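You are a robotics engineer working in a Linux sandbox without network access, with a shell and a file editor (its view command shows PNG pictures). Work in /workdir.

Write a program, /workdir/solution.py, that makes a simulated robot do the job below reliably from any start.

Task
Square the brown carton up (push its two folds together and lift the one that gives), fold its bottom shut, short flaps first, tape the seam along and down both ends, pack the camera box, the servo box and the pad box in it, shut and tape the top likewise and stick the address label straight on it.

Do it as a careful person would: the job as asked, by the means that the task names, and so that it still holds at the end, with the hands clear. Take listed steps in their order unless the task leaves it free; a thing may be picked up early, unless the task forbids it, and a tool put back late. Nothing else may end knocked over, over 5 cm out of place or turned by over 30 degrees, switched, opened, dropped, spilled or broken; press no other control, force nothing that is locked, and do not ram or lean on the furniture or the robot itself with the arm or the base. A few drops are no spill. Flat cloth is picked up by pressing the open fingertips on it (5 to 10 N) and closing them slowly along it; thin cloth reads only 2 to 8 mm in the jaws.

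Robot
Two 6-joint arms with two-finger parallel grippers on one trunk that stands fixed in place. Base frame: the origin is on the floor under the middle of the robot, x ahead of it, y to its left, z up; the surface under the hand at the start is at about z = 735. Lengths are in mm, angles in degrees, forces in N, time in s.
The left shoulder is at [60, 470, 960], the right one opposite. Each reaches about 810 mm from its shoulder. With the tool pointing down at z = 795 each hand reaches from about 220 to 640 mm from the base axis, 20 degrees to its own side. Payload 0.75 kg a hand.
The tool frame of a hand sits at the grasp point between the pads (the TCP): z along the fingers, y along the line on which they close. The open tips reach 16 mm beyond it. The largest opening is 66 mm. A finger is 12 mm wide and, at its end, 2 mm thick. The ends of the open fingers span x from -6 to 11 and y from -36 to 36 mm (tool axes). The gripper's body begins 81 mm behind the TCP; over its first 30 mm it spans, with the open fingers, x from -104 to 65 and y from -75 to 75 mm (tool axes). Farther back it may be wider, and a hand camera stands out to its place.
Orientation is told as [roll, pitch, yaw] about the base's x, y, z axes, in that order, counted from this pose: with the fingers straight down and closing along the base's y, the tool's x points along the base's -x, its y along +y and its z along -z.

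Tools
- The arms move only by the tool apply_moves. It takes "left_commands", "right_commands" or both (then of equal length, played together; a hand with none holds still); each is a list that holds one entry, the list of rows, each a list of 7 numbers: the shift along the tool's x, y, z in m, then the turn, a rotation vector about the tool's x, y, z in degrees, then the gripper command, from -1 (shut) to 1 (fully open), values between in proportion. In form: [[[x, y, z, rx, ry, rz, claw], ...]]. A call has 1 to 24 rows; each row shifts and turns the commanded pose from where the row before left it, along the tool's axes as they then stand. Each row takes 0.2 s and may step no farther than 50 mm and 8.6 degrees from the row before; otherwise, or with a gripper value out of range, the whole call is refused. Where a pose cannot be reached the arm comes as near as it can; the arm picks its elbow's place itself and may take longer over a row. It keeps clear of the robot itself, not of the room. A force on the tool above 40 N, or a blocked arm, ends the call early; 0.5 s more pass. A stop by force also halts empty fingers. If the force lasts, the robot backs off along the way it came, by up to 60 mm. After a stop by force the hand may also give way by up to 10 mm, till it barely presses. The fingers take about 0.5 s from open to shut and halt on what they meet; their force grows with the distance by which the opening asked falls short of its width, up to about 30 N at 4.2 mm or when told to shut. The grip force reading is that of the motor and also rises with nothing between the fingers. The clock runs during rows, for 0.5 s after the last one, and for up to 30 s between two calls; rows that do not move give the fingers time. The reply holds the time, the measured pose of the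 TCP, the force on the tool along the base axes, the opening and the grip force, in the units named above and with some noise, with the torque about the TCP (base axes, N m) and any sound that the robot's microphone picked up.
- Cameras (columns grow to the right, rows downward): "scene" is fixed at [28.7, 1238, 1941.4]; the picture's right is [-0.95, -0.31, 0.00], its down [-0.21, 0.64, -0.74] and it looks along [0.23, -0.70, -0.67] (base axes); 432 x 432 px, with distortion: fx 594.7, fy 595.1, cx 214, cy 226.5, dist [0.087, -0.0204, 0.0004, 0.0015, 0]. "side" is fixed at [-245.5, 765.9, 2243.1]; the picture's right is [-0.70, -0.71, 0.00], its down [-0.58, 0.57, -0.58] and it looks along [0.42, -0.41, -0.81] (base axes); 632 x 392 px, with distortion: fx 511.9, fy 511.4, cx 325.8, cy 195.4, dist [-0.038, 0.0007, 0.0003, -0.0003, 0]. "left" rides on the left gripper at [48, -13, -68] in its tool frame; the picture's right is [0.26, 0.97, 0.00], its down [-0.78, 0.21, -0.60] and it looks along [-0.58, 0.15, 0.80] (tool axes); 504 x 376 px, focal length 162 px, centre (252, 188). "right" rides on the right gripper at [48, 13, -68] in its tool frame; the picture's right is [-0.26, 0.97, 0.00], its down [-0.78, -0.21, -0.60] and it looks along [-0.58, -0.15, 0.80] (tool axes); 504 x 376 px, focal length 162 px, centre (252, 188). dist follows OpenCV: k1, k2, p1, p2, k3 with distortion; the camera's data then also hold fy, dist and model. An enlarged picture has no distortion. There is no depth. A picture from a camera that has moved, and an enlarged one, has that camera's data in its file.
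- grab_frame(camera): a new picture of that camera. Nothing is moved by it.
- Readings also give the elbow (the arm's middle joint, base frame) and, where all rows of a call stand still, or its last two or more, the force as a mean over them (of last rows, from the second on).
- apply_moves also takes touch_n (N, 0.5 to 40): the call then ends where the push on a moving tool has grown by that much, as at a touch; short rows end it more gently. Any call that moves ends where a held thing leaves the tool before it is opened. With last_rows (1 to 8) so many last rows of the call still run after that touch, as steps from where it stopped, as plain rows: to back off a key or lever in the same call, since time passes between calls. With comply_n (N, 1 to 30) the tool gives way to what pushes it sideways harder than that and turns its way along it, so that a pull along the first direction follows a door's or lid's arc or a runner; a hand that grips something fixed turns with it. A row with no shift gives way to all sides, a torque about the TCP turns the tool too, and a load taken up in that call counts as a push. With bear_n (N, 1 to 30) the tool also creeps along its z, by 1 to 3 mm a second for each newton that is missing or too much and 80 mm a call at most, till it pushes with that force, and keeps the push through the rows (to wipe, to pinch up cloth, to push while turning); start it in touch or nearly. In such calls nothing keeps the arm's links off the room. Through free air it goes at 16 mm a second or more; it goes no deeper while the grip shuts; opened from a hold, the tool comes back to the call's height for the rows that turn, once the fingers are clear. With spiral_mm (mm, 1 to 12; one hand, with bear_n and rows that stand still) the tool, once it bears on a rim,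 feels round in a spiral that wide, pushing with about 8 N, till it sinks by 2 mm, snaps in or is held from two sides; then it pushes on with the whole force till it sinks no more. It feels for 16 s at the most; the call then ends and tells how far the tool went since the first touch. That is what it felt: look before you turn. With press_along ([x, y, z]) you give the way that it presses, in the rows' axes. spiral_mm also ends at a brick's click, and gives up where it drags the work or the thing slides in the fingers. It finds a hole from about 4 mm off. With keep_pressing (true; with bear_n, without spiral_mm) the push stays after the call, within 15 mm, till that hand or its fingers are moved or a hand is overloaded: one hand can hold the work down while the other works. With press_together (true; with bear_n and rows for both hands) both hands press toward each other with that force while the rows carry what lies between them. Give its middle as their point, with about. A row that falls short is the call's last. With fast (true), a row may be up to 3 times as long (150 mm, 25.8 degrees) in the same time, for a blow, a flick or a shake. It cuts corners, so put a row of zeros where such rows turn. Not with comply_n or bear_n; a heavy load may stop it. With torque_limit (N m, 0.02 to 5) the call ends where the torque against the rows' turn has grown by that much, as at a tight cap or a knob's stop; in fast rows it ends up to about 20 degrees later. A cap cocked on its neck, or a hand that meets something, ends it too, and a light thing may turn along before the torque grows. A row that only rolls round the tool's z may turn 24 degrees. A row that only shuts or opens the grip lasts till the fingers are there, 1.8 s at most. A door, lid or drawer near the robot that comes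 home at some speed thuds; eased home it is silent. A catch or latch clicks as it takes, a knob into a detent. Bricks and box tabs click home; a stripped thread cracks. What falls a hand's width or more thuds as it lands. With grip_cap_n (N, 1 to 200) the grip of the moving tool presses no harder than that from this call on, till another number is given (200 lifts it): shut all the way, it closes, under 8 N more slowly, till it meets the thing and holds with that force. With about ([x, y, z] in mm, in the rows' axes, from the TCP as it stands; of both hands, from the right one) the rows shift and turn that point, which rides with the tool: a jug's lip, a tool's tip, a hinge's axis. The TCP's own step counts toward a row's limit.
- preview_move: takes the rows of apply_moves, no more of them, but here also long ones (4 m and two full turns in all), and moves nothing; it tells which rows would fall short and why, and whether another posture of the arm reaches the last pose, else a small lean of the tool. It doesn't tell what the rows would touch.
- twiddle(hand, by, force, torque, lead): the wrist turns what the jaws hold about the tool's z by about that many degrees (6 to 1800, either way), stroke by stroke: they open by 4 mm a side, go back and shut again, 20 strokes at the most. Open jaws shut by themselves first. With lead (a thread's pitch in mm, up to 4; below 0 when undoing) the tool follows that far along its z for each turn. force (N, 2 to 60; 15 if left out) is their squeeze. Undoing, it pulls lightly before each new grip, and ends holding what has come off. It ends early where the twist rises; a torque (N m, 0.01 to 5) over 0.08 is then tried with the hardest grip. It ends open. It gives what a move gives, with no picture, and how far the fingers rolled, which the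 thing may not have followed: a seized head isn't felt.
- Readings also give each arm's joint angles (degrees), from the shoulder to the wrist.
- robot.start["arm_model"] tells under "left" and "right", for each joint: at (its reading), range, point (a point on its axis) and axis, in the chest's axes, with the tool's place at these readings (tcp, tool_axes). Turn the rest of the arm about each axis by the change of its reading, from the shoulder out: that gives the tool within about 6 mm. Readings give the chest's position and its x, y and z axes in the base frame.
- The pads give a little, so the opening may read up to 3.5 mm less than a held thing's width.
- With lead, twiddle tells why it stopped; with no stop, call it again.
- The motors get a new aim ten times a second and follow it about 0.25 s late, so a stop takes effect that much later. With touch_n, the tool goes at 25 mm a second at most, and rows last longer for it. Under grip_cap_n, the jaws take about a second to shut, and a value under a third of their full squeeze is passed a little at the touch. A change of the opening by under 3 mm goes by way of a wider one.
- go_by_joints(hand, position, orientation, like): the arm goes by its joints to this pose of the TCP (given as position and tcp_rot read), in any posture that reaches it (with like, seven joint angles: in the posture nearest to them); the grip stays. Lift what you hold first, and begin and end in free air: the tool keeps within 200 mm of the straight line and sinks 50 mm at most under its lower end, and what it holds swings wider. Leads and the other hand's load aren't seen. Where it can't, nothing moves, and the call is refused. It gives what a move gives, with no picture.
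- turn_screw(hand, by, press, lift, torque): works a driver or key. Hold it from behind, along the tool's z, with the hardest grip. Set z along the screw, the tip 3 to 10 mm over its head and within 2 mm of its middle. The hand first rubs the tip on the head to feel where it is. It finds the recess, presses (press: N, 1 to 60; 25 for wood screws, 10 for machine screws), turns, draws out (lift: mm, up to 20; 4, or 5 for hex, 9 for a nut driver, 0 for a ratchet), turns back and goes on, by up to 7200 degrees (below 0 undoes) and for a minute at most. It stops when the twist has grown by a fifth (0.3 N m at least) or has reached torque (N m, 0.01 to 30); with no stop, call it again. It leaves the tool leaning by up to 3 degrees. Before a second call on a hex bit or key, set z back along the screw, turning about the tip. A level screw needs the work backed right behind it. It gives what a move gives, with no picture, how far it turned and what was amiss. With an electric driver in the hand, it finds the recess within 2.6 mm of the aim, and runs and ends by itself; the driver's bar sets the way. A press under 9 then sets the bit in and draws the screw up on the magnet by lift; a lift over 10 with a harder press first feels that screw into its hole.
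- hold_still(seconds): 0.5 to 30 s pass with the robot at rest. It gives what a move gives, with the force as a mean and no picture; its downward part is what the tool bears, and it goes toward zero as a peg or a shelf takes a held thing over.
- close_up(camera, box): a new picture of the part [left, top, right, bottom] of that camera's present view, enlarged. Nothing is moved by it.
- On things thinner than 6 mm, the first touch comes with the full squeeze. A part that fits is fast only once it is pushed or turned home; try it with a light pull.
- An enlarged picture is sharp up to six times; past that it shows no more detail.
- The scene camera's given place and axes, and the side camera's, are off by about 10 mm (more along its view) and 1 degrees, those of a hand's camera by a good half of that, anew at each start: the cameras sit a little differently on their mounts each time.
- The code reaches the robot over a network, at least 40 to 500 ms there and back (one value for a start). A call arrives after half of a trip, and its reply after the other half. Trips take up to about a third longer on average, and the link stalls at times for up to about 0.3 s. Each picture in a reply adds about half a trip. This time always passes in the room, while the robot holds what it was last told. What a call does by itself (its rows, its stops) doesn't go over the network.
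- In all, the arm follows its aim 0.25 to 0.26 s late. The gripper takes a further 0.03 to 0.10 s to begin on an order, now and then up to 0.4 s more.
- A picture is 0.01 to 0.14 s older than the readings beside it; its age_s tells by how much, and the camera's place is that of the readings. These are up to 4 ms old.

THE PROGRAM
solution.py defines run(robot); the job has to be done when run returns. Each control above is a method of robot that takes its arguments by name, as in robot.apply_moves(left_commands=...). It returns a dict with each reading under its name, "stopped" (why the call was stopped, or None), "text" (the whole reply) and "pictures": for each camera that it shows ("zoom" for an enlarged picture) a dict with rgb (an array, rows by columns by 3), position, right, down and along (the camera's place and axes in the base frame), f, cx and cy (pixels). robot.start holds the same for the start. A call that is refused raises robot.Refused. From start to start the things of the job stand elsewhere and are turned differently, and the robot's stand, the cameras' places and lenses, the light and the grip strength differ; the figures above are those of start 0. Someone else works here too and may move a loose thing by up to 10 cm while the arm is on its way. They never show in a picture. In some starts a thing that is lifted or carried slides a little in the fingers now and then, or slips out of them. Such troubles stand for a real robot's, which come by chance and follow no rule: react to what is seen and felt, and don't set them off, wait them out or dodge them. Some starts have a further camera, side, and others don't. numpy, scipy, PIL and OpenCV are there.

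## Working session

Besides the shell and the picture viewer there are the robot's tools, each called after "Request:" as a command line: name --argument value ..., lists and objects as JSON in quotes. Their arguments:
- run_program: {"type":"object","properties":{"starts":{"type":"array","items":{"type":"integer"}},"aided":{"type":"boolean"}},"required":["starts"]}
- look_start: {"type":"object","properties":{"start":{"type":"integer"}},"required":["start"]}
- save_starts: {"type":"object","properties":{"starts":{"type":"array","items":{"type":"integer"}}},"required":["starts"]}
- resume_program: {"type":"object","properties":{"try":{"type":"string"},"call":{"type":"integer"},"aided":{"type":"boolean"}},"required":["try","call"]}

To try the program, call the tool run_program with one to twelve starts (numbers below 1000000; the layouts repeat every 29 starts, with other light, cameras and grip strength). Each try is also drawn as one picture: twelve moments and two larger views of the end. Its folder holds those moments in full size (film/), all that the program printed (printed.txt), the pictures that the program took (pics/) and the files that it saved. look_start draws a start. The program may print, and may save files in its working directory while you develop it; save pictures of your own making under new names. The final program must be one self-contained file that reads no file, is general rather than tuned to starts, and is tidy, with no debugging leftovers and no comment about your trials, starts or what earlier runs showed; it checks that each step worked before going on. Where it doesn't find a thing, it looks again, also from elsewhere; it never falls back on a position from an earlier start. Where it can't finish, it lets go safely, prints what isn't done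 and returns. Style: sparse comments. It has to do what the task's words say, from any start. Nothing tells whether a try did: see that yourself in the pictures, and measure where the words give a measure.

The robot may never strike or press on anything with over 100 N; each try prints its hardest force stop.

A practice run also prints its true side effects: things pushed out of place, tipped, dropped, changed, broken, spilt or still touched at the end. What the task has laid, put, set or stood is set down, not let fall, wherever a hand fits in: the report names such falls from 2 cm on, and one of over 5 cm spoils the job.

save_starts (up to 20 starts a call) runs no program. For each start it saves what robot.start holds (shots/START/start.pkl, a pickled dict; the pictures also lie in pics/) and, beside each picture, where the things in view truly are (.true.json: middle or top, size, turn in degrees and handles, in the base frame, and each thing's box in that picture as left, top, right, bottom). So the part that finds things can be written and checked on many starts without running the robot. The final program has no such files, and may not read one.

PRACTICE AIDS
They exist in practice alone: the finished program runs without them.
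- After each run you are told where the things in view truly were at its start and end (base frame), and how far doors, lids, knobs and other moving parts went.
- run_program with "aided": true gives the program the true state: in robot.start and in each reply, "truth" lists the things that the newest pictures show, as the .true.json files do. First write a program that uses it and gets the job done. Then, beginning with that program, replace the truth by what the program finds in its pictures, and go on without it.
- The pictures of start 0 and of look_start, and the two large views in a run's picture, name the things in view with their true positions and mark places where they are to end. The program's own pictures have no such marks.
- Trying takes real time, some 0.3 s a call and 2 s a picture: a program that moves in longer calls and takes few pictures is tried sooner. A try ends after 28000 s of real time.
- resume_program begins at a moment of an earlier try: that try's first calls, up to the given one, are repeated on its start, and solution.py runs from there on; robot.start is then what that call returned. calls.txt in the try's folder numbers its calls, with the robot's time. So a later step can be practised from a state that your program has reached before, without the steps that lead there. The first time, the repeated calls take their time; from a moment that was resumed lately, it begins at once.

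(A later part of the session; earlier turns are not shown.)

```bash
cd /workdir; for s in 19 23 36; do echo == $s; grep -E ">>|in_hand|TROUBLE|STOP" runs/111_start$s/log.txt | cut -c1-130; done; grep -h "in_hand" runs/10[3-7]*/log.txt | awk '{print $3}' | tr '\n' ' '; echo; for r in runs/10[3-7]*; do echo -n "$(basename $r): "; grep -E "in_hand|=====.*tape" $r/log.txt | awk '/=====/{printf " |"} /in_hand/{printf " %s",$3}'; grep -m1 -o "force [0-9.]*" $r/log.txt | tr '\n' ' '; grep -c "held thing left" $r/log.txt; done
```

```text
== 19
   >> gripped open 21.9 force 25.2 ([494.0, -287.0, 764.0], 3.0, 0, 0)
   >> lifted open 21.9 force 24.6 ([497.0, -288.0, 938.0], 2.0, 12, 0)
   >> ready open 21.9 force 24.8 ([563.0, -145.0, 1043.0], 54.0, 112, 0)
   in_hand sag 20.8 [ 41.4 -16.5   5.3] force 24.8 [[0.97], [0.97], [0.49], [0.97], [0.95], [0.5], [0.36], [0.85], [0.4], [0.85], 
   in_hand sag 28.1 [ 46.2 -16.5  10.7] force 25.3 [[1.0], [1.0], [0.97], [1.0], [0.18], [0.11], [0.46], [0.5], [0.5], [0.41], [0.
   >> gripped open 21.7 force 24.8 ([500.0, -286.0, 764.0], 3.0, 0, 0)
   >> lifted open 21.7 force 25.0 ([504.0, -287.0, 943.0], 3.0, 8, 0)
   >> ready open 21.7 force 24.7 ([559.0, -154.0, 1045.0], 56.0, 99, 0)
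   in_hand sag 10.7 [ 37.9 -16.5   0.5] force 24.7 [[0.69], [0.75], [0.63], [0.8], [0.3], [0.17], [0.72], [0.88], [0.46], [0.64], 
   in_hand sag 10.7 [ 37.9 -16.5   0.5] force 25.3 [[0.81], [0.79], [0.81], [0.37], [0.23], [0.12], [0.88], [0.88], [0.86], [0.33]
   >> gripped open 21.9 force 24.7 ([495.0, -288.0, 764.0], 3.0, 0, 0)
   >> lifted open 21.9 force 25.0 ([499.0, -288.0, 948.0], 2.0, 2, 0)
   >> ready open 21.9 force 24.7 ([555.0, -158.0, 1047.0], 54.0, 93, 0)
   in_hand sag 4.6 [ 35.5 -16.5  -4. ] force 24.7 [[0.65], [0.68], [0.55], [0.29], [0.18], [0.03], [0.76], [0.71], [0.57], [0.39],
   in_hand sag 3.9 [ 37.  -16.5  -6.7] force 25.1 [[0.82], [0.82], [0.83], [0.38], [0.17], [0.1], [0.77], [0.77], [0.77], [0.35], 
   >> gripped open 21.7 force 25.0 ([496.0, -287.0, 764.0], 3.0, 0, 0)
   >> lifted open 21.7 force 25.0 ([497.0, -288.0, 946.0], 3.0, 5, 0)
   >> ready open 21.7 force 25.3 ([557.0, -155.0, 1046.0], 58.0, 95, 0)
   in_hand sag 7.0 [ 37.1 -16.5  -2.4] force 25.3 [[0.69], [0.68], [0.6], [0.7], [0.21], [0.08], [0.57], [0.71], [0.55], [0.34], [
   in_hand sag 11.9 [ 39.8 -16.5  -1. ] force 25.0 [[0.81], [0.79], [0.79], [0.61], [0.24], [0.12], [0.84], [0.84], [0.84], [0.42]
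   >> gripped open 22.1 force 25.4 ([495.0, -286.0, 764.0], 3.0, 0, 0)
   >> lifted open 22.1 force 24.6 ([496.0, -287.0, 941.0], 3.0, 10, 0)
   >> ready open 22.1 force 25.1 ([559.0, -152.0, 1045.0], 55.0, 102, 0)
   in_hand sag 12.8 [ 39.  -16.5  -1.2] force 25.1 [[0.72], [0.88], [0.7], [0.8], [0.47], [0.14], [0.63], [0.81], [0.49], [0.82], 
   in_hand sag 14.7 [ 40.2 -16.5   1.5] force 25.4 [[0.81], [0.88], [0.81], [0.61], [0.12], [0.06], [0.84], [0.84], [0.87], [0.45]
== 23
   in_hand sag 2.8 [ 38.2 -16.5  -6. ] force 32.7 [[0.89], [0.89], [0.89], [0.84], [0.18], [0.16], [0.6], [0.6], [0.5], [0.33], [0
   >> gripped open 21.7 force 32.8 ([510.0, -216.0, 764.0], -6.0, 0, 0)
   >> lifted open 21.7 force 33.0 ([514.0, -217.0, 946.0], -7.0, 4, 0)
   >> ready open 21.7 force 32.8 ([557.0, -164.0, 1045.0], 54.0, 94, 0)
   in_hand sag 5.6 [ 38.5 -16.5  -4.6] force 32.8 [[0.74], [0.69], [0.64], [0.58], [0.2], [0.2], [0.71], [0.72], [0.64], [0.29], [
   in_hand sag 8.3 [ 41.8 -16.5  -3.7] force 32.8 [[0.86], [0.86], [0.86], [0.28], [0.27], [0.15], [0.67], [0.6], [0.64], [0.25], 
   >> gripped open 22.0 force 32.8 ([509.0, -214.0, 764.0], -6.0, 0, 0)
   >> lifted open 22.0 force 32.8 ([510.0, -214.0, 948.0], -6.0, 0, 0)
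   >> ready open 22.0 force 33.6 ([556.0, -163.0, 1047.0], -147.0, 90, 0)
   in_hand sag 1.4 [ 35.  -16.5  -5.8] force 33.6 [[0.73], [0.73], [0.64], [0.23], [0.18], [0.11], [0.69], [0.67], [0.54], [0.22],
   in_hand sag 1.9 [ 33.3 -16.5  -4.6] force 33.4 [[0.83], [0.83], [0.84], [0.36], [0.18], [0.16], [0.72], [0.63], [0.72], [0.2], 
   >> gripped open 21.5 force 32.6 ([510.0, -216.0, 764.0], -6.0, 0, 0)
   >> lifted open 21.5 force 32.6 ([512.0, -216.0, 945.0], -6.0, 6, 0)
   >> ready open 21.5 force 33.2 ([559.0, -159.0, 1044.0], 55.0, 100, 0)
   in_hand sag 11.8 [ 38.2 -16.5  -0.4] force 33.2 [[0.61], [0.71], [0.66], [0.69], [0.65], [0.19], [0.59], [0.72], [0.37], [0.67]
   in_hand sag 11.8 [ 38.2 -16.5  -0.4] force 33.0 [[0.85], [0.85], [0.85], [0.32], [0.29], [0.12], [0.66], [0.65], [0.6], [0.37],
   >> gripped open 21.9 force 33.2 ([510.0, -216.0, 764.0], -6.0, 0, 0)
   >> lifted open 21.9 force 32.8 ([514.0, -218.0, 942.0], -7.0, 5, 0)
   >> ready open 21.9 force 33.1 ([558.0, -159.0, 1046.0], 58.0, 95, 0)
   in_hand sag 6.2 [ 37.4 -16.5  -1.3] force 33.1 [[0.73], [0.75], [0.57], [0.73], [0.19], [0.16], [0.77], [0.82], [0.3], [0.39], 
   in_hand sag 6.2 [ 37.4 -16.5  -1.3] force 32.8 [[0.86], [0.86], [0.86], [0.57], [0.2], [0.16], [0.65], [0.62], [0.64], [0.45], 
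   >> gripped open 21.8 force 33.1 ([507.0, -214.0, 764.0], -6.0, 0, 0)
   >> lifted open 21.8 force 33.1 ([508.0, -213.0, 948.0], -6.0, 0, 0)
   >> ready open 21.8 force 32.8 ([554.0, -162.0, 1049.0], -167.0, 90, 0)
   in_hand sag 1.3 [ 34.3 -16.5  -7. ] force 32.8 [[0.73], [0.71], [0.55], [0.17], [0.21], [0.11], [0.65], [0.53], [0.44], [0.21],
   in_hand sag 6.9 [ 36.5 -16.5  -4.1] force 32.9 [[0.87], [0.87], [0.85], [0.84], [0.27], [0.15], [0.68], [0.66], [0.62], [0.3], 
== 36
   >> gripped open 21.8 force 31.7 ([507.0, -239.0, 764.0], 8.0, 0, 0)
   >> lifted open 21.8 force 31.0 ([510.0, -238.0, 919.0], 8.0, 43, 0)
   >> ready open 21.8 force 30.4 ([577.0, -131.0, 1046.0], 54.0, 135, 0)
   in_hand sag 47.9 [ 40.9 -16.5  25.6] force 30.4 [[0.08], [0.08], [0.08], [0.7], [0.86], [0.81], [0.08], [0.33], [0.02], [0.85],
   in_hand sag 52.7 [ 38.1 -16.5  35.2] force 30.8 [[0.96], [0.94], [0.73], [0.84], [0.33], [0.08], [0.64], [0.66], [0.62], [0.23]
   >> gripped open 21.5 force 31.1 ([504.0, -236.0, 764.0], 8.0, 0, 0)
   >> lifted open 21.8 force 31.6 ([509.0, -235.0, 930.0], 8.0, 28, 0)
   >> ready open 21.9 force 30.9 ([577.0, -133.0, 1043.0], 55.0, 132, 0)
   in_hand sag 44.7 [ 42.9 -16.5  23.2] force 30.9 [[0.12], [0.51], [0.11], [0.69], [0.88], [0.88], [0.08], [0.67], [0.04], [0.85]
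   in_hand sag 47.8 [ 41.9 -16.5  27.6] force 31.1 [[0.95], [0.95], [0.95], [0.41], [0.06], [0.03], [0.69], [0.43], [0.69], [0.24]
   >> gripped open 21.8 force 31.0 ([506.0, -238.0, 764.0], 8.0, 0, 0)
   >> lifted open 21.9 force 30.8 ([511.0, -236.0, 942.0], 8.0, 10, 0)
   >> ready open 21.8 force 30.8 ([564.0, -149.0, 1041.0], 56.0, 103, 0)
   in_hand sag 13.5 [ 41.1 -16.5  -1.1] force 30.8 [[0.62], [0.74], [0.65], [0.74], [0.64], [0.15], [0.64], [0.71], [0.29], [0.71]
   in_hand sag 22.2 [ 42.5 -16.5   6. ] force 30.6 [[0.94], [0.97], [0.94], [0.94], [0.24], [0.17], [0.67], [0.64], [0.49], [0.45]
   >> gripped open 21.9 force 30.7 ([510.0, -237.0, 764.0], 8.0, 0, 0)
   >> lifted open 21.6 force 30.6 ([506.0, -239.0, 899.0], 8.0, 49, 0)
   >> ready open 21.6 force 31.2 ([587.0, -116.0, 1050.0], 55.0, 139, 0)
   in_hand sag 50.8 [ 32.8 -16.5  41.6] force 31.2 [[0.31], [0.67], [0.16], [0.67], [0.63], [0.51], [0.13], [0.32], [0.16], [0.35]
   in_hand sag 57.2 [ 29.7 -16.5  46.6] force 30.7 [[0.97], [0.97], [0.78], [0.97], [0.13], [0.13], [0.61], [0.43], [0.38], [0.23]
   >> gripped open 21.7 force 31.3 ([507.0, -236.0, 764.0], 8.0, 0, 0)
   >> lifted open 21.3 force 30.9 ([512.0, -234.0, 926.0], 8.0, 34, 0)
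   >> ready open 21.9 force 30.9 ([578.0, -130.0, 1044.0], 54.0, 134, 0)
   in_hand sag 45.5 [ 39.1 -16.5  24.5] force 30.9 [[0.08], [0.12], [0.11], [0.73], [0.86], [0.86], [0.08], [0.49], [0.06], [0.87]
   in_hand sag 49.5 [ 40.9 -16.5  28.3] force 31.5 [[0.93], [0.95], [0.95], [0.48], [0.1], [0.09], [0.7], [0.33], [0.7], [0.21], [
gun gun gun gun gun gun gun box box box gun gun gun gun gun gun gun gun gun gun gun gun box box gun gun gun gun gun gun gun gun gun gun gun box box box gun gun gun gun gun gun gun gun gun gun gun gun gun gun gun gun gun gun gun gun gun gun gun gun gun gun gun gun gun gun gun gun gun gun gun gun gun gun gun gun gun gun gun box box box gun gun gun gun gun gun gun gun gun gun gun gun gun gun gun gun gun gun gun gun gun gun gun gun gun gun gun gun gun gun 41.8 49.3 48.9 47.6 47.5 47.2 47.2 47.2 47.2 38.5 38.5 5.5 5.5 5.5 8.7 8.7 20.3 2.4 2.4 2.1 5.9 5.9 21.3 8.8 8.8 8.8 8.8 5.5 8.6 8.6 14.2 13.6 49.6 25.5 25.5 25.6 25.6 25.6 19.8 12.0 0.1 0.1 0.1 5.9 7.0 29.4 50.6 50.6 31.1 20.4 13.0 -0.7 -0.7 -0.7 4.4 4.4 50.5 50.6 50.6 28.4 16.4 10.8 2.9 1.8 1.8 6.0 6.0 51.0 5.8 15.4 15.4 15.4 15.4 15.4 15.4 15.9 14.7 14.7 13.4 24.6 6.0 6.0 6.0 8.4 8.4 14.0 15.0 15.0 15.0 15.0 15.0 15.0 15.0 15.0 13.6 13.6 15.5 20.4 22.4 22.4 22.4 21.1 21.1 18.8 18.8 17.4 17.1 24.4 16.5 16.5 16.5 16.5 14.4 16.5 16.5 16.5 15.2 15.2 25.0 15.7 15.7 15.7 15.7 14.0 16.0 16.0 14.8 14.8 14.8 22.3 8.5 8.5 8.5 8.5 8.5 8.5 8.5 8.5 8.5 7.0 7.0 9.1 9.1 12.8 45.1 13.9 12.7 2.0 2.0 2.0 4.5 3.4 49.6 17.1 19.7 12.1 2.9 2.9 2.9 6.3 4.9 47.9 8.8 28.3 25.9 22.1 10.4 5.3 5.3 5.3 8.6 8.6 35.7 22.7 22.7 22.7 13.2 5.7 5.7 5.7 8.2 8.2 45.3 9.0 9.0 9.0 9.0 7.3 8.8 7.8 13.7 13.7 44.1 7.1 7.1 7.1 12.2 12.2 45.5 14.4 14.4 12.6 11.3 5.3 7.0 7.0 10.4 10.4 38.7 8.6 8.6 6.2 8.2 8.2 11.1 11.1 26.9 4.8 4.8 4.8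 9.2 9.2 27.5 5.6 5.6 5.6 10.3 8.8 50.4 36.1 28.5 16.8 9.6 0.8 -2.2 -2.2 1.4 -0.7 47.1 34.7 28.4 18.5 8.4 1.0 -1.9 -1.9 3.1 3.4 28.2 49.4 35.5 21.4 15.2 7.6 7.5 7.5 12.8 12.8 53.4 49.5 37.6 27.3 18.2 10.9 2.4 2.0 2.4 9.3 11.3 50.4 8.8 6.4 6.4 6.4 9.3 9.3 36.6 8.0 8.0 8.0 2.2 7.9 8.2 10.5 10.5 15.7 48.5 26.1 19.4 10.1 1.9 0.9 1.5 4.4 5.9 56.9 49.6 35.0 15.4 15.4 6.6 6.6 6.6 11.5 11.3 54.5 22.5 24.8 16.7 12.1 5.5 5.5 4.3 6.8 5.5 30.3 36.5 24.7 19.3 6.4 6.4 5.0 8.3 8.3 34.0 10.0 9.5 10.5 5.9 9.0 9.0 13.8 13.8 48.9 8.9 8.9 8.9 8.9 2.0 2.0 2.0 6.5 7.0 33.5 
103_start1:  gun | gun gun gun gun gun gun box box box | gun gun gun gun gun gunforce 33.5 0
103_start12:  | gun gun gun gun gun gun box boxforce 32.6 4
103_start13:  | gun gun gun gun gun gun gun gun gun gun gun box box box | gun gun gun gun gun gun gun gun gun gun gun gun gun gun gun gun gun gun gun gun gun gun gun gun gun gun gun gun gun gun gun gun |force 20.1 0
103_start15: 2
103_start5:  | gun gun gun gun gun gun gun gun gun gun gun box box box | gun gun gun gun gun gun gun gun gun gun gunforce 21.9 2
103_start9:  gun | gun gun gun gun gun gun gun gun gun gun gun gun gun gun gun gun gun gun |force 33.5 0
104_start0: 0
105_start12:  | 41.8 49.3 48.9 47.6 47.5 47.2 47.2 47.2 47.2 38.5 38.5 5.5 5.5 5.5 8.7 8.7 20.3 | 2.4 2.4 2.1 5.9 5.9 21.3force 32.9 0
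105_start15:  | 8.8 8.8 8.8 8.8 5.5 8.6 8.6 14.2 13.6 49.6 | 25.5 25.5 25.6 25.6 25.6 19.8 12.0 0.1 0.1 0.1 5.9 7.0 29.4force 23.0 0
105_start5:  | 50.6 50.6 31.1 20.4 13.0 -0.7 -0.7 -0.7 4.4 4.4 50.5 | 50.6 50.6 28.4 16.4 10.8 2.9 1.8 1.8 6.0 6.0 51.0force 21.4 0
105_start9:  5.8 | 15.4 15.4 15.4 15.4 15.4 15.4 15.9 14.7 14.7 13.4 24.6 6.0 6.0 6.0 8.4 8.4 14.0 | 15.0 15.0 15.0 15.0 15.0 15.0 15.0 15.0 13.6 13.6 15.5 20.4 22.4 22.4 22.4 21.1 21.1 18.8 18.8 17.4 17.1 24.4 16.5 16.5 16.5 16.5 14.4 16.5 16.5 16.5 15.2 15.2 25.0 15.7 15.7 15.7 15.7 14.0 16.0 16.0 14.8 14.8 14.8 22.3 8.5 8.5 8.5 8.5 8.5 8.5 8.5 8.5 8.5 7.0 7.0 9.1 9.1 12.8force 32.9 0
106_start31: 0
106_start36:  | 45.1 13.9 12.7 2.0 2.0 2.0 4.5 3.4 49.6 | 17.1 19.7 12.1 2.9 2.9 2.9 6.3 4.9 47.9force 31.0 2
106_start40:  8.8 | 28.3 25.9 22.1 10.4 5.3 5.3 5.3 8.6 8.6 35.7 | 22.7 22.7 22.7 13.2 5.7 5.7 5.7 8.2 8.2 45.3force 33.2 0
106_start42:  | 9.0 9.0 9.0 9.0 7.3 8.8 7.8 13.7 13.7 44.1 | 7.1 7.1 7.1 12.2 12.2 45.5force 25.2 0
106_start45:  | 14.4 14.4 12.6 11.3 5.3 7.0 7.0 10.4 10.4 38.7 | 8.6 8.6 6.2 8.2 8.2 11.1 11.1 26.9force 33.2 2
106_start47:  | 4.8 4.8 4.8 9.2 9.2 27.5 | 5.6 5.6 5.6 10.3 8.8 50.4force 26.4 0
107_start31:  | 36.1 28.5 16.8 9.6 0.8 -2.2 -2.2 1.4 -0.7 47.1 | 34.7 28.4 18.5 8.4 1.0 -1.9 -1.9 3.1 3.4 28.2force 33.5 0
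107_start32:  | 49.4 35.5 21.4 15.2 7.6 7.5 7.5 12.8 12.8 53.4 | 49.5 37.6 27.3 18.2 10.9 2.4 2.0 2.4 9.3 11.3 50.4force 21.1 4
107_start33:  8.8 | 6.4 6.4 6.4 9.3 9.3 36.6 | 8.0 8.0 8.0 2.2 7.9 8.2 10.5 10.5 15.7force 31.8 0
107_start43:  | 48.5 26.1 19.4 10.1 1.9 0.9 1.5 4.4 5.9 56.9 | 49.6 35.0 15.4 15.4 6.6 6.6 6.6 11.5 11.3 54.5force 22.0 2
107_start46:  | 22.5 24.8 16.7 12.1 5.5 5.5 4.3 6.8 5.5 30.3 | 36.5 24.7 19.3 6.4 6.4 5.0 8.3 8.3 34.0force 33.1 0
107_start47:  | 10.0 9.5 10.5 5.9 9.0 9.0 13.8 13.8 48.9 | 8.9 8.9 8.9 8.9 2.0 2.0 2.0 6.5 7.0 33.5force 26.3 0
```

```bash
cd /workdir; sed -n '30,253p' dev/src/a_geometry.py; sed -n 60,100p dev/src/d_poses.py; cat dev/pl.py
```

```text
def vec(*values):
    return np.array(values, float)


def unit(v):
    return v / norm(v)


def sin(angle):
    return np.sin(np.radians(angle))


def cos(angle):
    return np.cos(np.radians(angle))


def level(heading):
    return vec(cos(heading), sin(heading), 0)


def heading(v):
    return np.degrees(np.arctan2(v[1], v[0]))


def wrap(angle, period=360):
    return (angle + period / 2) % period - period / 2


def turn(rotation_vector):
    return cv2.Rodrigues(np.radians(rotation_vector))[0]


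def turn_between(R0, R1):
    return np.degrees(Rotation.from_matrix(R0.T @ R1).as_rotvec())


def leaning(direction, angle):
    """Straight down, swung toward a level direction."""
    return direction * sin(angle) - EZ * cos(angle)


def aim(z, x):
    y = unit(np.cross(z, x))
    return np.c_[np.cross(y, unit(z)), y, unit(z)]


class Frame(NamedTuple):
    """A level frame with the axes e (along) and w (across, to the left of e)."""
    x: float
    y: float
    yaw: float
    z: float = TABLE

    @property
    def e(self):
        return level(self.yaw)

    @property
    def w(self):
        return level(self.yaw + 90)

    @property
    def R(self):
        return turn(self.yaw * EZ)

    def at(self, along=0, across=0, up=0):
        return vec(self.x, self.y, self.z + up) + along * self.e + across * self.w

    def shifted(self, along, across=0, yaw=0):
        return Frame(*self.at(along, across)[:2], self.yaw + yaw, self.z)

    def raised(self, up):
        return self._replace(z=self.z + up)

    def toward(self, other, share):
        return Frame(*(vec(*self) + share * (vec(*other) - vec(*self))))

    def near(self, other, mm, degrees):
        return np.hypot(self.x - other.x, self.y - other.y) < mm and abs(wrap(self.yaw - other.yaw, 180)) < degrees


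class Pose(NamedTuple):
    """Where a hand is to be, its opening (None keeps it) and the force that it is to exert."""
    hand: str
    p: np.ndarray
    R: np.ndarray
    jaw: float = None
    push: np.ndarray = ZERO

    def moved(self, shift):
        return self._replace(p=self.p + shift, push=ZERO)

    def toward(self, other, share):
        swing = share * turn_between(self.R, other.R)
        return Pose(self.hand, self.p + share * (other.p - self.p), self.R @ turn(swing))

    def strides(self, other, mm, degrees):
        return max(norm(other.p - self.p) / mm, norm(turn_between(self.R, other.R)) / degrees)

    def opened(self, jaw):
        return self._replace(jaw=jaw)


TIP = vec(2.5, 0, 16)


def fingertip(hand, point, R, normal=ZERO, jaw=0, force=0):
    """The pose whose fingertips touch a surface with this outward normal."""
    stand_off = 5.1 * abs(normal @ R[:, 0]) + 2 * abs(normal @ R[:, 1])
    return Pose(hand, point + stand_off * normal - R @ TIP, R, jaw, -force * normal)


# ---------------------------------------------------------------- kinematics

UPPER_ARM, FOREARM, HAND = vec(59.55, 0, 300), 300.0, 200.0
LOWEST, HIGHEST = vec(-175, -104, 2, -175, -105, -175), vec(175, 70, 178, 175, 126, 175)
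FLANGE = np.array([EZ, EY, -EX])
DOWN = np.diag([-1.0, 1.0, -1.0])


def shoulder(hand):
    return vec(60, 470 * SIDE[hand], 960)


def chain(hand, q):
    """The tool's place and axes, and the axis and a pivot of each joint."""
    mirror = -SIDE[hand]
    R1 = turn(mirror * q[0] * EZ)
    R3 = R1 @ turn((q[1] + q[2] - 90) * EY)
    R4 = R3 @ turn(mirror * q[3] * EX)
    R6 = R4 @ turn(q[4] * EY) @ turn(mirror * q[5] * EX)
    base = shoulder(hand)
    elbow = base + R1 @ turn(q[1] * EY) @ UPPER_ARM
    wrist = elbow + FOREARM * R3[:, 0]
    axes = np.array([mirror * EZ, R1[:, 1], R1[:, 1], mirror * R3[:, 0], R4[:, 1], mirror * R6[:, 0]])
    return wrist + HAND * R6[:, 0], R6 @ FLANGE, axes, np.array([base, base, elbow, wrist, wrist, wrist])


def forward(hand, q):
    return Pose(hand, *chain(hand, q)[:2])


def wrist_reach(pose):
    return pose.p - HAND * pose.R[:, 2] - shoulder(pose.hand)


def postures(pose):
    """Both sets of joint angles that give a pose; out of reach, the arm is stretched toward it."""
    mirror, reach, upper = -SIDE[pose.hand], wrist_reach(pose), norm(UPPER_ARM)
    out, yaw = norm(reach[:2]), heading(reach)
    corner = (upper ** 2 + reach @ reach - FOREARM ** 2) / (2 * upper * norm(reach))
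    lean = heading((reach[2], out)) - np.degrees(np.arccos(np.clip(corner, -1, 1)))
    slope = lean + wrap(heading((reach[2] - upper * cos(lean), out - upper * sin(lean))) - lean)
    lift = lean - heading(UPPER_ARM[::-2])
    M = (turn(yaw * EZ) @ turn((slope - 90) * EY)).T @ pose.R @ FLANGE.T
    twist, roll = heading((-M[2, 0], M[1, 0])), heading(M[0, :0:-1])
    bend = np.degrees(np.arccos(np.clip(M[0, 0], -1, 1)))
    return [vec(mirror * yaw, lift, slope - lift, mirror * wrap(twist + flip), sign * bend, mirror * wrap(roll + flip))
            for flip, sign in ((0, 1), (180, -1))]


def inverse(pose, near):
    options = postures(pose)
    for q in options:
        q[3:] = near[3:] + wrap(q[3:] - near[3:])
    return min(options, key=lambda q: np.abs(q - near).sum())


def headroom(q):
    return min((q - LOWEST).min(), (HIGHEST - q).min())


def waypoints(path):
    steps = [path[0]]
    for a, b in zip(path, path[1:]):
        count = int(a.strides(b, 60, 15)) + 1
        steps += [a.toward(b, t) for t in np.arange(1, count + 1) / count]
    return steps


def follow(q, steps):
    """The postures that an arm goes through along poses."""
    return list(accumulate(steps, lambda near, pose: inverse(pose, near), initial=q))[1:]


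def easiest_posture(path):
    """How far a path of poses keeps from joint limits and singularities, and the posture to begin it in."""
    steps = waypoints(path)
    slack = min(40, *((600 - norm(wrist_reach(pose))) / 2 for pose in steps))
    rated = [(min(slack, *(min(headroom(q), abs(q[4]) - 5) for q in follow(first, steps))), first)
             for first in postures(path[0])]
    return max(rated, key=lambda r: r[0])


def easiest(options, legs):
    """The first option that leaves the arms enough freedom, or else the most; legs gives its poses for one or both."""
    return max(options, key=lambda option: min(18, *(easiest_posture(path)[0] for path in zip(*legs(option)))))


def within_reach(pose, axis=None, limit=588):
    """Leans the hand about its fingertips, if need be about a given axis, till the arm reaches it."""
    tip = pose.p + pose.R @ TIP
    for _ in range(45):
        reach = wrist_reach(pose)
        if norm(reach) < limit:
            break
        about = np.cross(pose.R[:, 2], reach)
        R = turn(unit(about) if axis is None else np.sign(about @ axis) * axis) @ pose.R
        pose = pose._replace(p=tip - R @ TIP, R=R)
    return pose


def torques(axes, pivots, point, force):
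    return (axes * np.cross(point - pivots, force)).sum(1) / 1000


def levers(hand, q):
    """The joint torques of a unit weight each at the elbow, the wrist and the gripper."""
    p, R, axes, pivots = chain(hand, q)
    masses = (pivots[2], 2), (pivots[3], 3), (p - R @ vec(10, 0, 100), 6)
    return sum(torques(axes, pivots, point, -EZ) * (np.arange(6) < joints) for point, joints in masses)


# ---------------------------------------------------------------- poses

def resting(hand):
    return Pose(hand, vec(330, 320 * SIDE[hand], 1040), aim(vec(.05, -.76 * SIDE[hand], -.65), -EX))


def lookout(hand, x=340, y=340):
    return Pose(hand, vec(x, y * SIDE[hand], 1020), aim(leaning(EX, 15), -EX))


def inspecting(rim):
    """The right hand where it sees the carton's top and far end."""
    p = rim.at(215, -150, 130)
    return Pose(RIGHT, p, aim(rim.at(80, 0, -40) - p, -EX))


def calibration_postures(hand, target, gap):
    """Postures of wide variety that look at the target, each followed by the one nearest to it."""
    random, found = np.random.default_rng(0), []
    while len(found) < 12:
        p = vec(random.uniform(280, 520), target[1] + SIDE[hand] * random.uniform(-120, 380), random.uniform(880, 1030))
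        z = unit(target - p + vec(*random.normal(0, 50, 2), 0))
        pose = Pose(hand, p, aim(z, level(random.uniform(0, 360))))
        q = postures(pose)[int(random.random() < .3)]
        if z[2] < -.35 and min(headroom(q), abs(q[4]) - 4, q[2] - 20) > 10 and gap(hand_points(pose)).min() > 25:
            found.append(q)
    ordered = [postures(lookout(hand))[0]]
    while found:
        ordered.append(found.pop(int(np.argmin([norm(q - ordered[-1]) for q in found]))))
    return ordered[1:]


def pressing(hand, point, force=0, jaw=0):
    """Fingertips on a level surface, the hand leaning toward its shoulder."""
    away = level(heading(point - shoulder(hand)))
    R = within_reach(fingertip(hand, point, aim(leaning(away, 10), -away)), limit=575).R
    return fingertip(hand, point, R, EZ, jaw, force)


def dragging(flat, up, force=0):
    return [pressing(LEFT, flat.at(-60, 0, 9 + up), force), pressing(RIGHT, flat.at(190, 0, 12.5 + up), force)]
import sys,glob,pickle,time
sys.path.insert(0,'/tmp')
open('/tmp/sol.py','w').write(''.join(open(f).read() for f in sorted(glob.glob('/workdir/dev/src/[a-g]_*.py'))))
from sol import *
import sol
np.set_printoptions(precision=2,suppress=True,linewidth=200)
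def load(pose):
    q = postures(pose)[0]
    p, R, axes, pivots = chain(RIGHT, q)
    return 6.3 * levers(RIGHT, q)[1] + torques(axes, pivots, p + 60 * R[:, 0], -GUN_WEIGHT * EZ)[1]
def benches(step=1):
    out={}
    for f in sorted(glob.glob('/workdir/runs/*/ck_%02d.pkl'%step)):
        s=int(f.split('start')[1].split('/')[0])%29
        out[s]=f
    for s,f in sorted(out.items()):
        try:
            ck=pickle.load(open(f,'rb')); b=ck['_bench']; B=Bench(); B.field,B.edge=b[:2]; B.bulk={}
            for k,parts in b[2].items():
                B.bulk[k]=[]
                for d,R,t in parts: o=Solid.__new__(Solid); vars(o).update(d); B.bulk[k].append((o,R,t))
            yield s,B,{k:Frame(*v[1:]) for k,v in ck['places'].items()}
        except Exception as e: print(s,f,repr(e))
sh=lambda f:'(%.0f %.0f %.0f)'%f[:3]
if __name__=='__main__':
  for s,B,P in benches():
    t=time.time(); st,rest=plan_station(B,P['tape gun']); t=time.time()-t
    low=st.shifted(0,DRIFT)._replace(z=RIM_UPRIGHT)
    print(s,'edge',B.edge,'gun',sh(P['tape gun']),'label',sh(P['label']),'-> st',sh(st),'rest',sh(rest),'far %.2f near %.2f rest %.2f'%(load(rolling(low,GUN_GRIPPED,*FAR_END)),load(rolling(low,GUN_GRIPPED,*NEAR_END)),load(gripping(rest))),'gap %.0f'%B.gap(np.vstack([hand_points(gripping(rest)), edge_points(put(GUN_BODY, rest))]),'carton','tape gun',*BOXES).min(),'%.1fs'%t)
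    B.bulk['carton']=standing_carton(vec(*low[:3],90,*SHUT),low.z); r=last_rests(B,P['tape gun']).beside(low,CARD)[1]; pts=np.vstack([hand_points(gripping(r)), edge_points(put(GUN_BODY, r))])
    print('      return',sh(r),'moved %.0f'%norm(r.at()-P['tape gun'].at()),'clear %.0f'%distance(B.bulk['carton'],pts).min(),'load %.2f'%load(gripping(r)))
    c=put([upright(block(LONG + 2 * CARD, SHORT + 2 * CARD, 300, 100), 0, 0, 114 - 150)], low); print('      rest clear %.0f'%distance(c,np.vstack([hand_points(gripping(rest)), edge_points(put(GUN_BODY, rest))])).min())
```

```bash
cd /workdir; ls dev dev/src; wc -l dev/src/*.py; cat dev/extra.py; cat dev/b.sh
```

```text
dev:
L
an1.py
an2.py
an3.py
an4.py
an5.py
an6.py
an7.py
b.sh
bot.py
ck.py
draw.py
dry.py
dry2.py
e1.py
e2.py
e3.py
e4.py
e5.py
extra.py
eye.py
feas.py
fitk.py
fitk2.py
gmap.py
gun1.py
hook.py
inh.py
inh2.py
inh3.py
inh4.py
inh5.py
job.py
jt.py
kin.py
lay.py
lg.sh
lib0.py
maps.py
mk.sh
mont.py
ortho.py
pl.py
replay.py
src
src_bak_1300
src_bak_1405
src_bak_1600
src_bak_1735
src_bak_1905
sub.py
t1.py
vis0.py
wrap.py

dev/src:
a_geometry.py
b_vision.py
c_motion.py
d_poses.py
e_plan.py
f_job.py
g_run.py
  253 dev/src/a_geometry.py
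  374 dev/src/b_vision.py
  209 dev/src/c_motion.py
  302 dev/src/d_poses.py
  125 dev/src/e_plan.py
  829 dev/src/f_job.py
   10 dev/src/g_run.py
 2102 total
def run(robot):
    job = Job(robot); job.attempt(job.survey); job.attempt(job.nudge_gun); log('===== 17 gun test')
    job.carton = job.station._replace(z=RIM_UPRIGHT)
    stations = (170, 70, 0), FAR_END, (125, 12, 0), (0, 12, 12), (-125, 12, 58), NEAR_END
    _, ready = easiest_posture([rolling(job.carton, GUN_GRIPPED, *at) for at in stations])
    def gun(tag):
        job.view(RIGHT); t = STATE['T'].get('red tape gun')
        log('   >>', tag, 'open %.1f force %.1f' % (job.opening(RIGHT), job.reply['right_gripper_force']), t and (t['centre'], t['yaw'], t['tilt'], STATE['n'] - t['n']))
    try:
        for k in range(5):
            job.grip_gun(); gun('gripped')
            job.go(job.arms[RIGHT].goal.moved(180 * EZ)); gun('lifted')
            job.swing(RIGHT, WRIST_OVER, ready); gun('ready')
            job.gun_grip()
            job.put_gun()
    except Trouble as e:
        log('TROUBLE', e); job.wait(2); robot.grab_frame(camera='scene'); gun('lost')
#!/bin/bash
# b.sh LAST RETRY [run-folder-prefix step]   (dev build)   |   b.sh final
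cd /workdir
if [ "$1" = final ]; then cat dev/src/[a-g]_*.py > solution.py; python3 -m py_compile solution.py && echo built final; exit; fi
R=None
if [ -n "$3" ]; then F=$(ls /workdir/runs/$3*/ck_$(printf %02d $4).pkl | head -1); R="'$F'"; python3 -c "import pickle;print('resume at call',pickle.load(open('$F','rb'))['_n'])"; fi
cat dev/src/[a-f]_*.py dev/hook.py > solution.py
echo "LAST, RETRY, RESUME = $1, $2, $R" >> solution.py
python3 -m py_compile solution.py && echo built $R
if [ -f dev/extra.py ]; then cat dev/extra.py >> solution.py; fi
```

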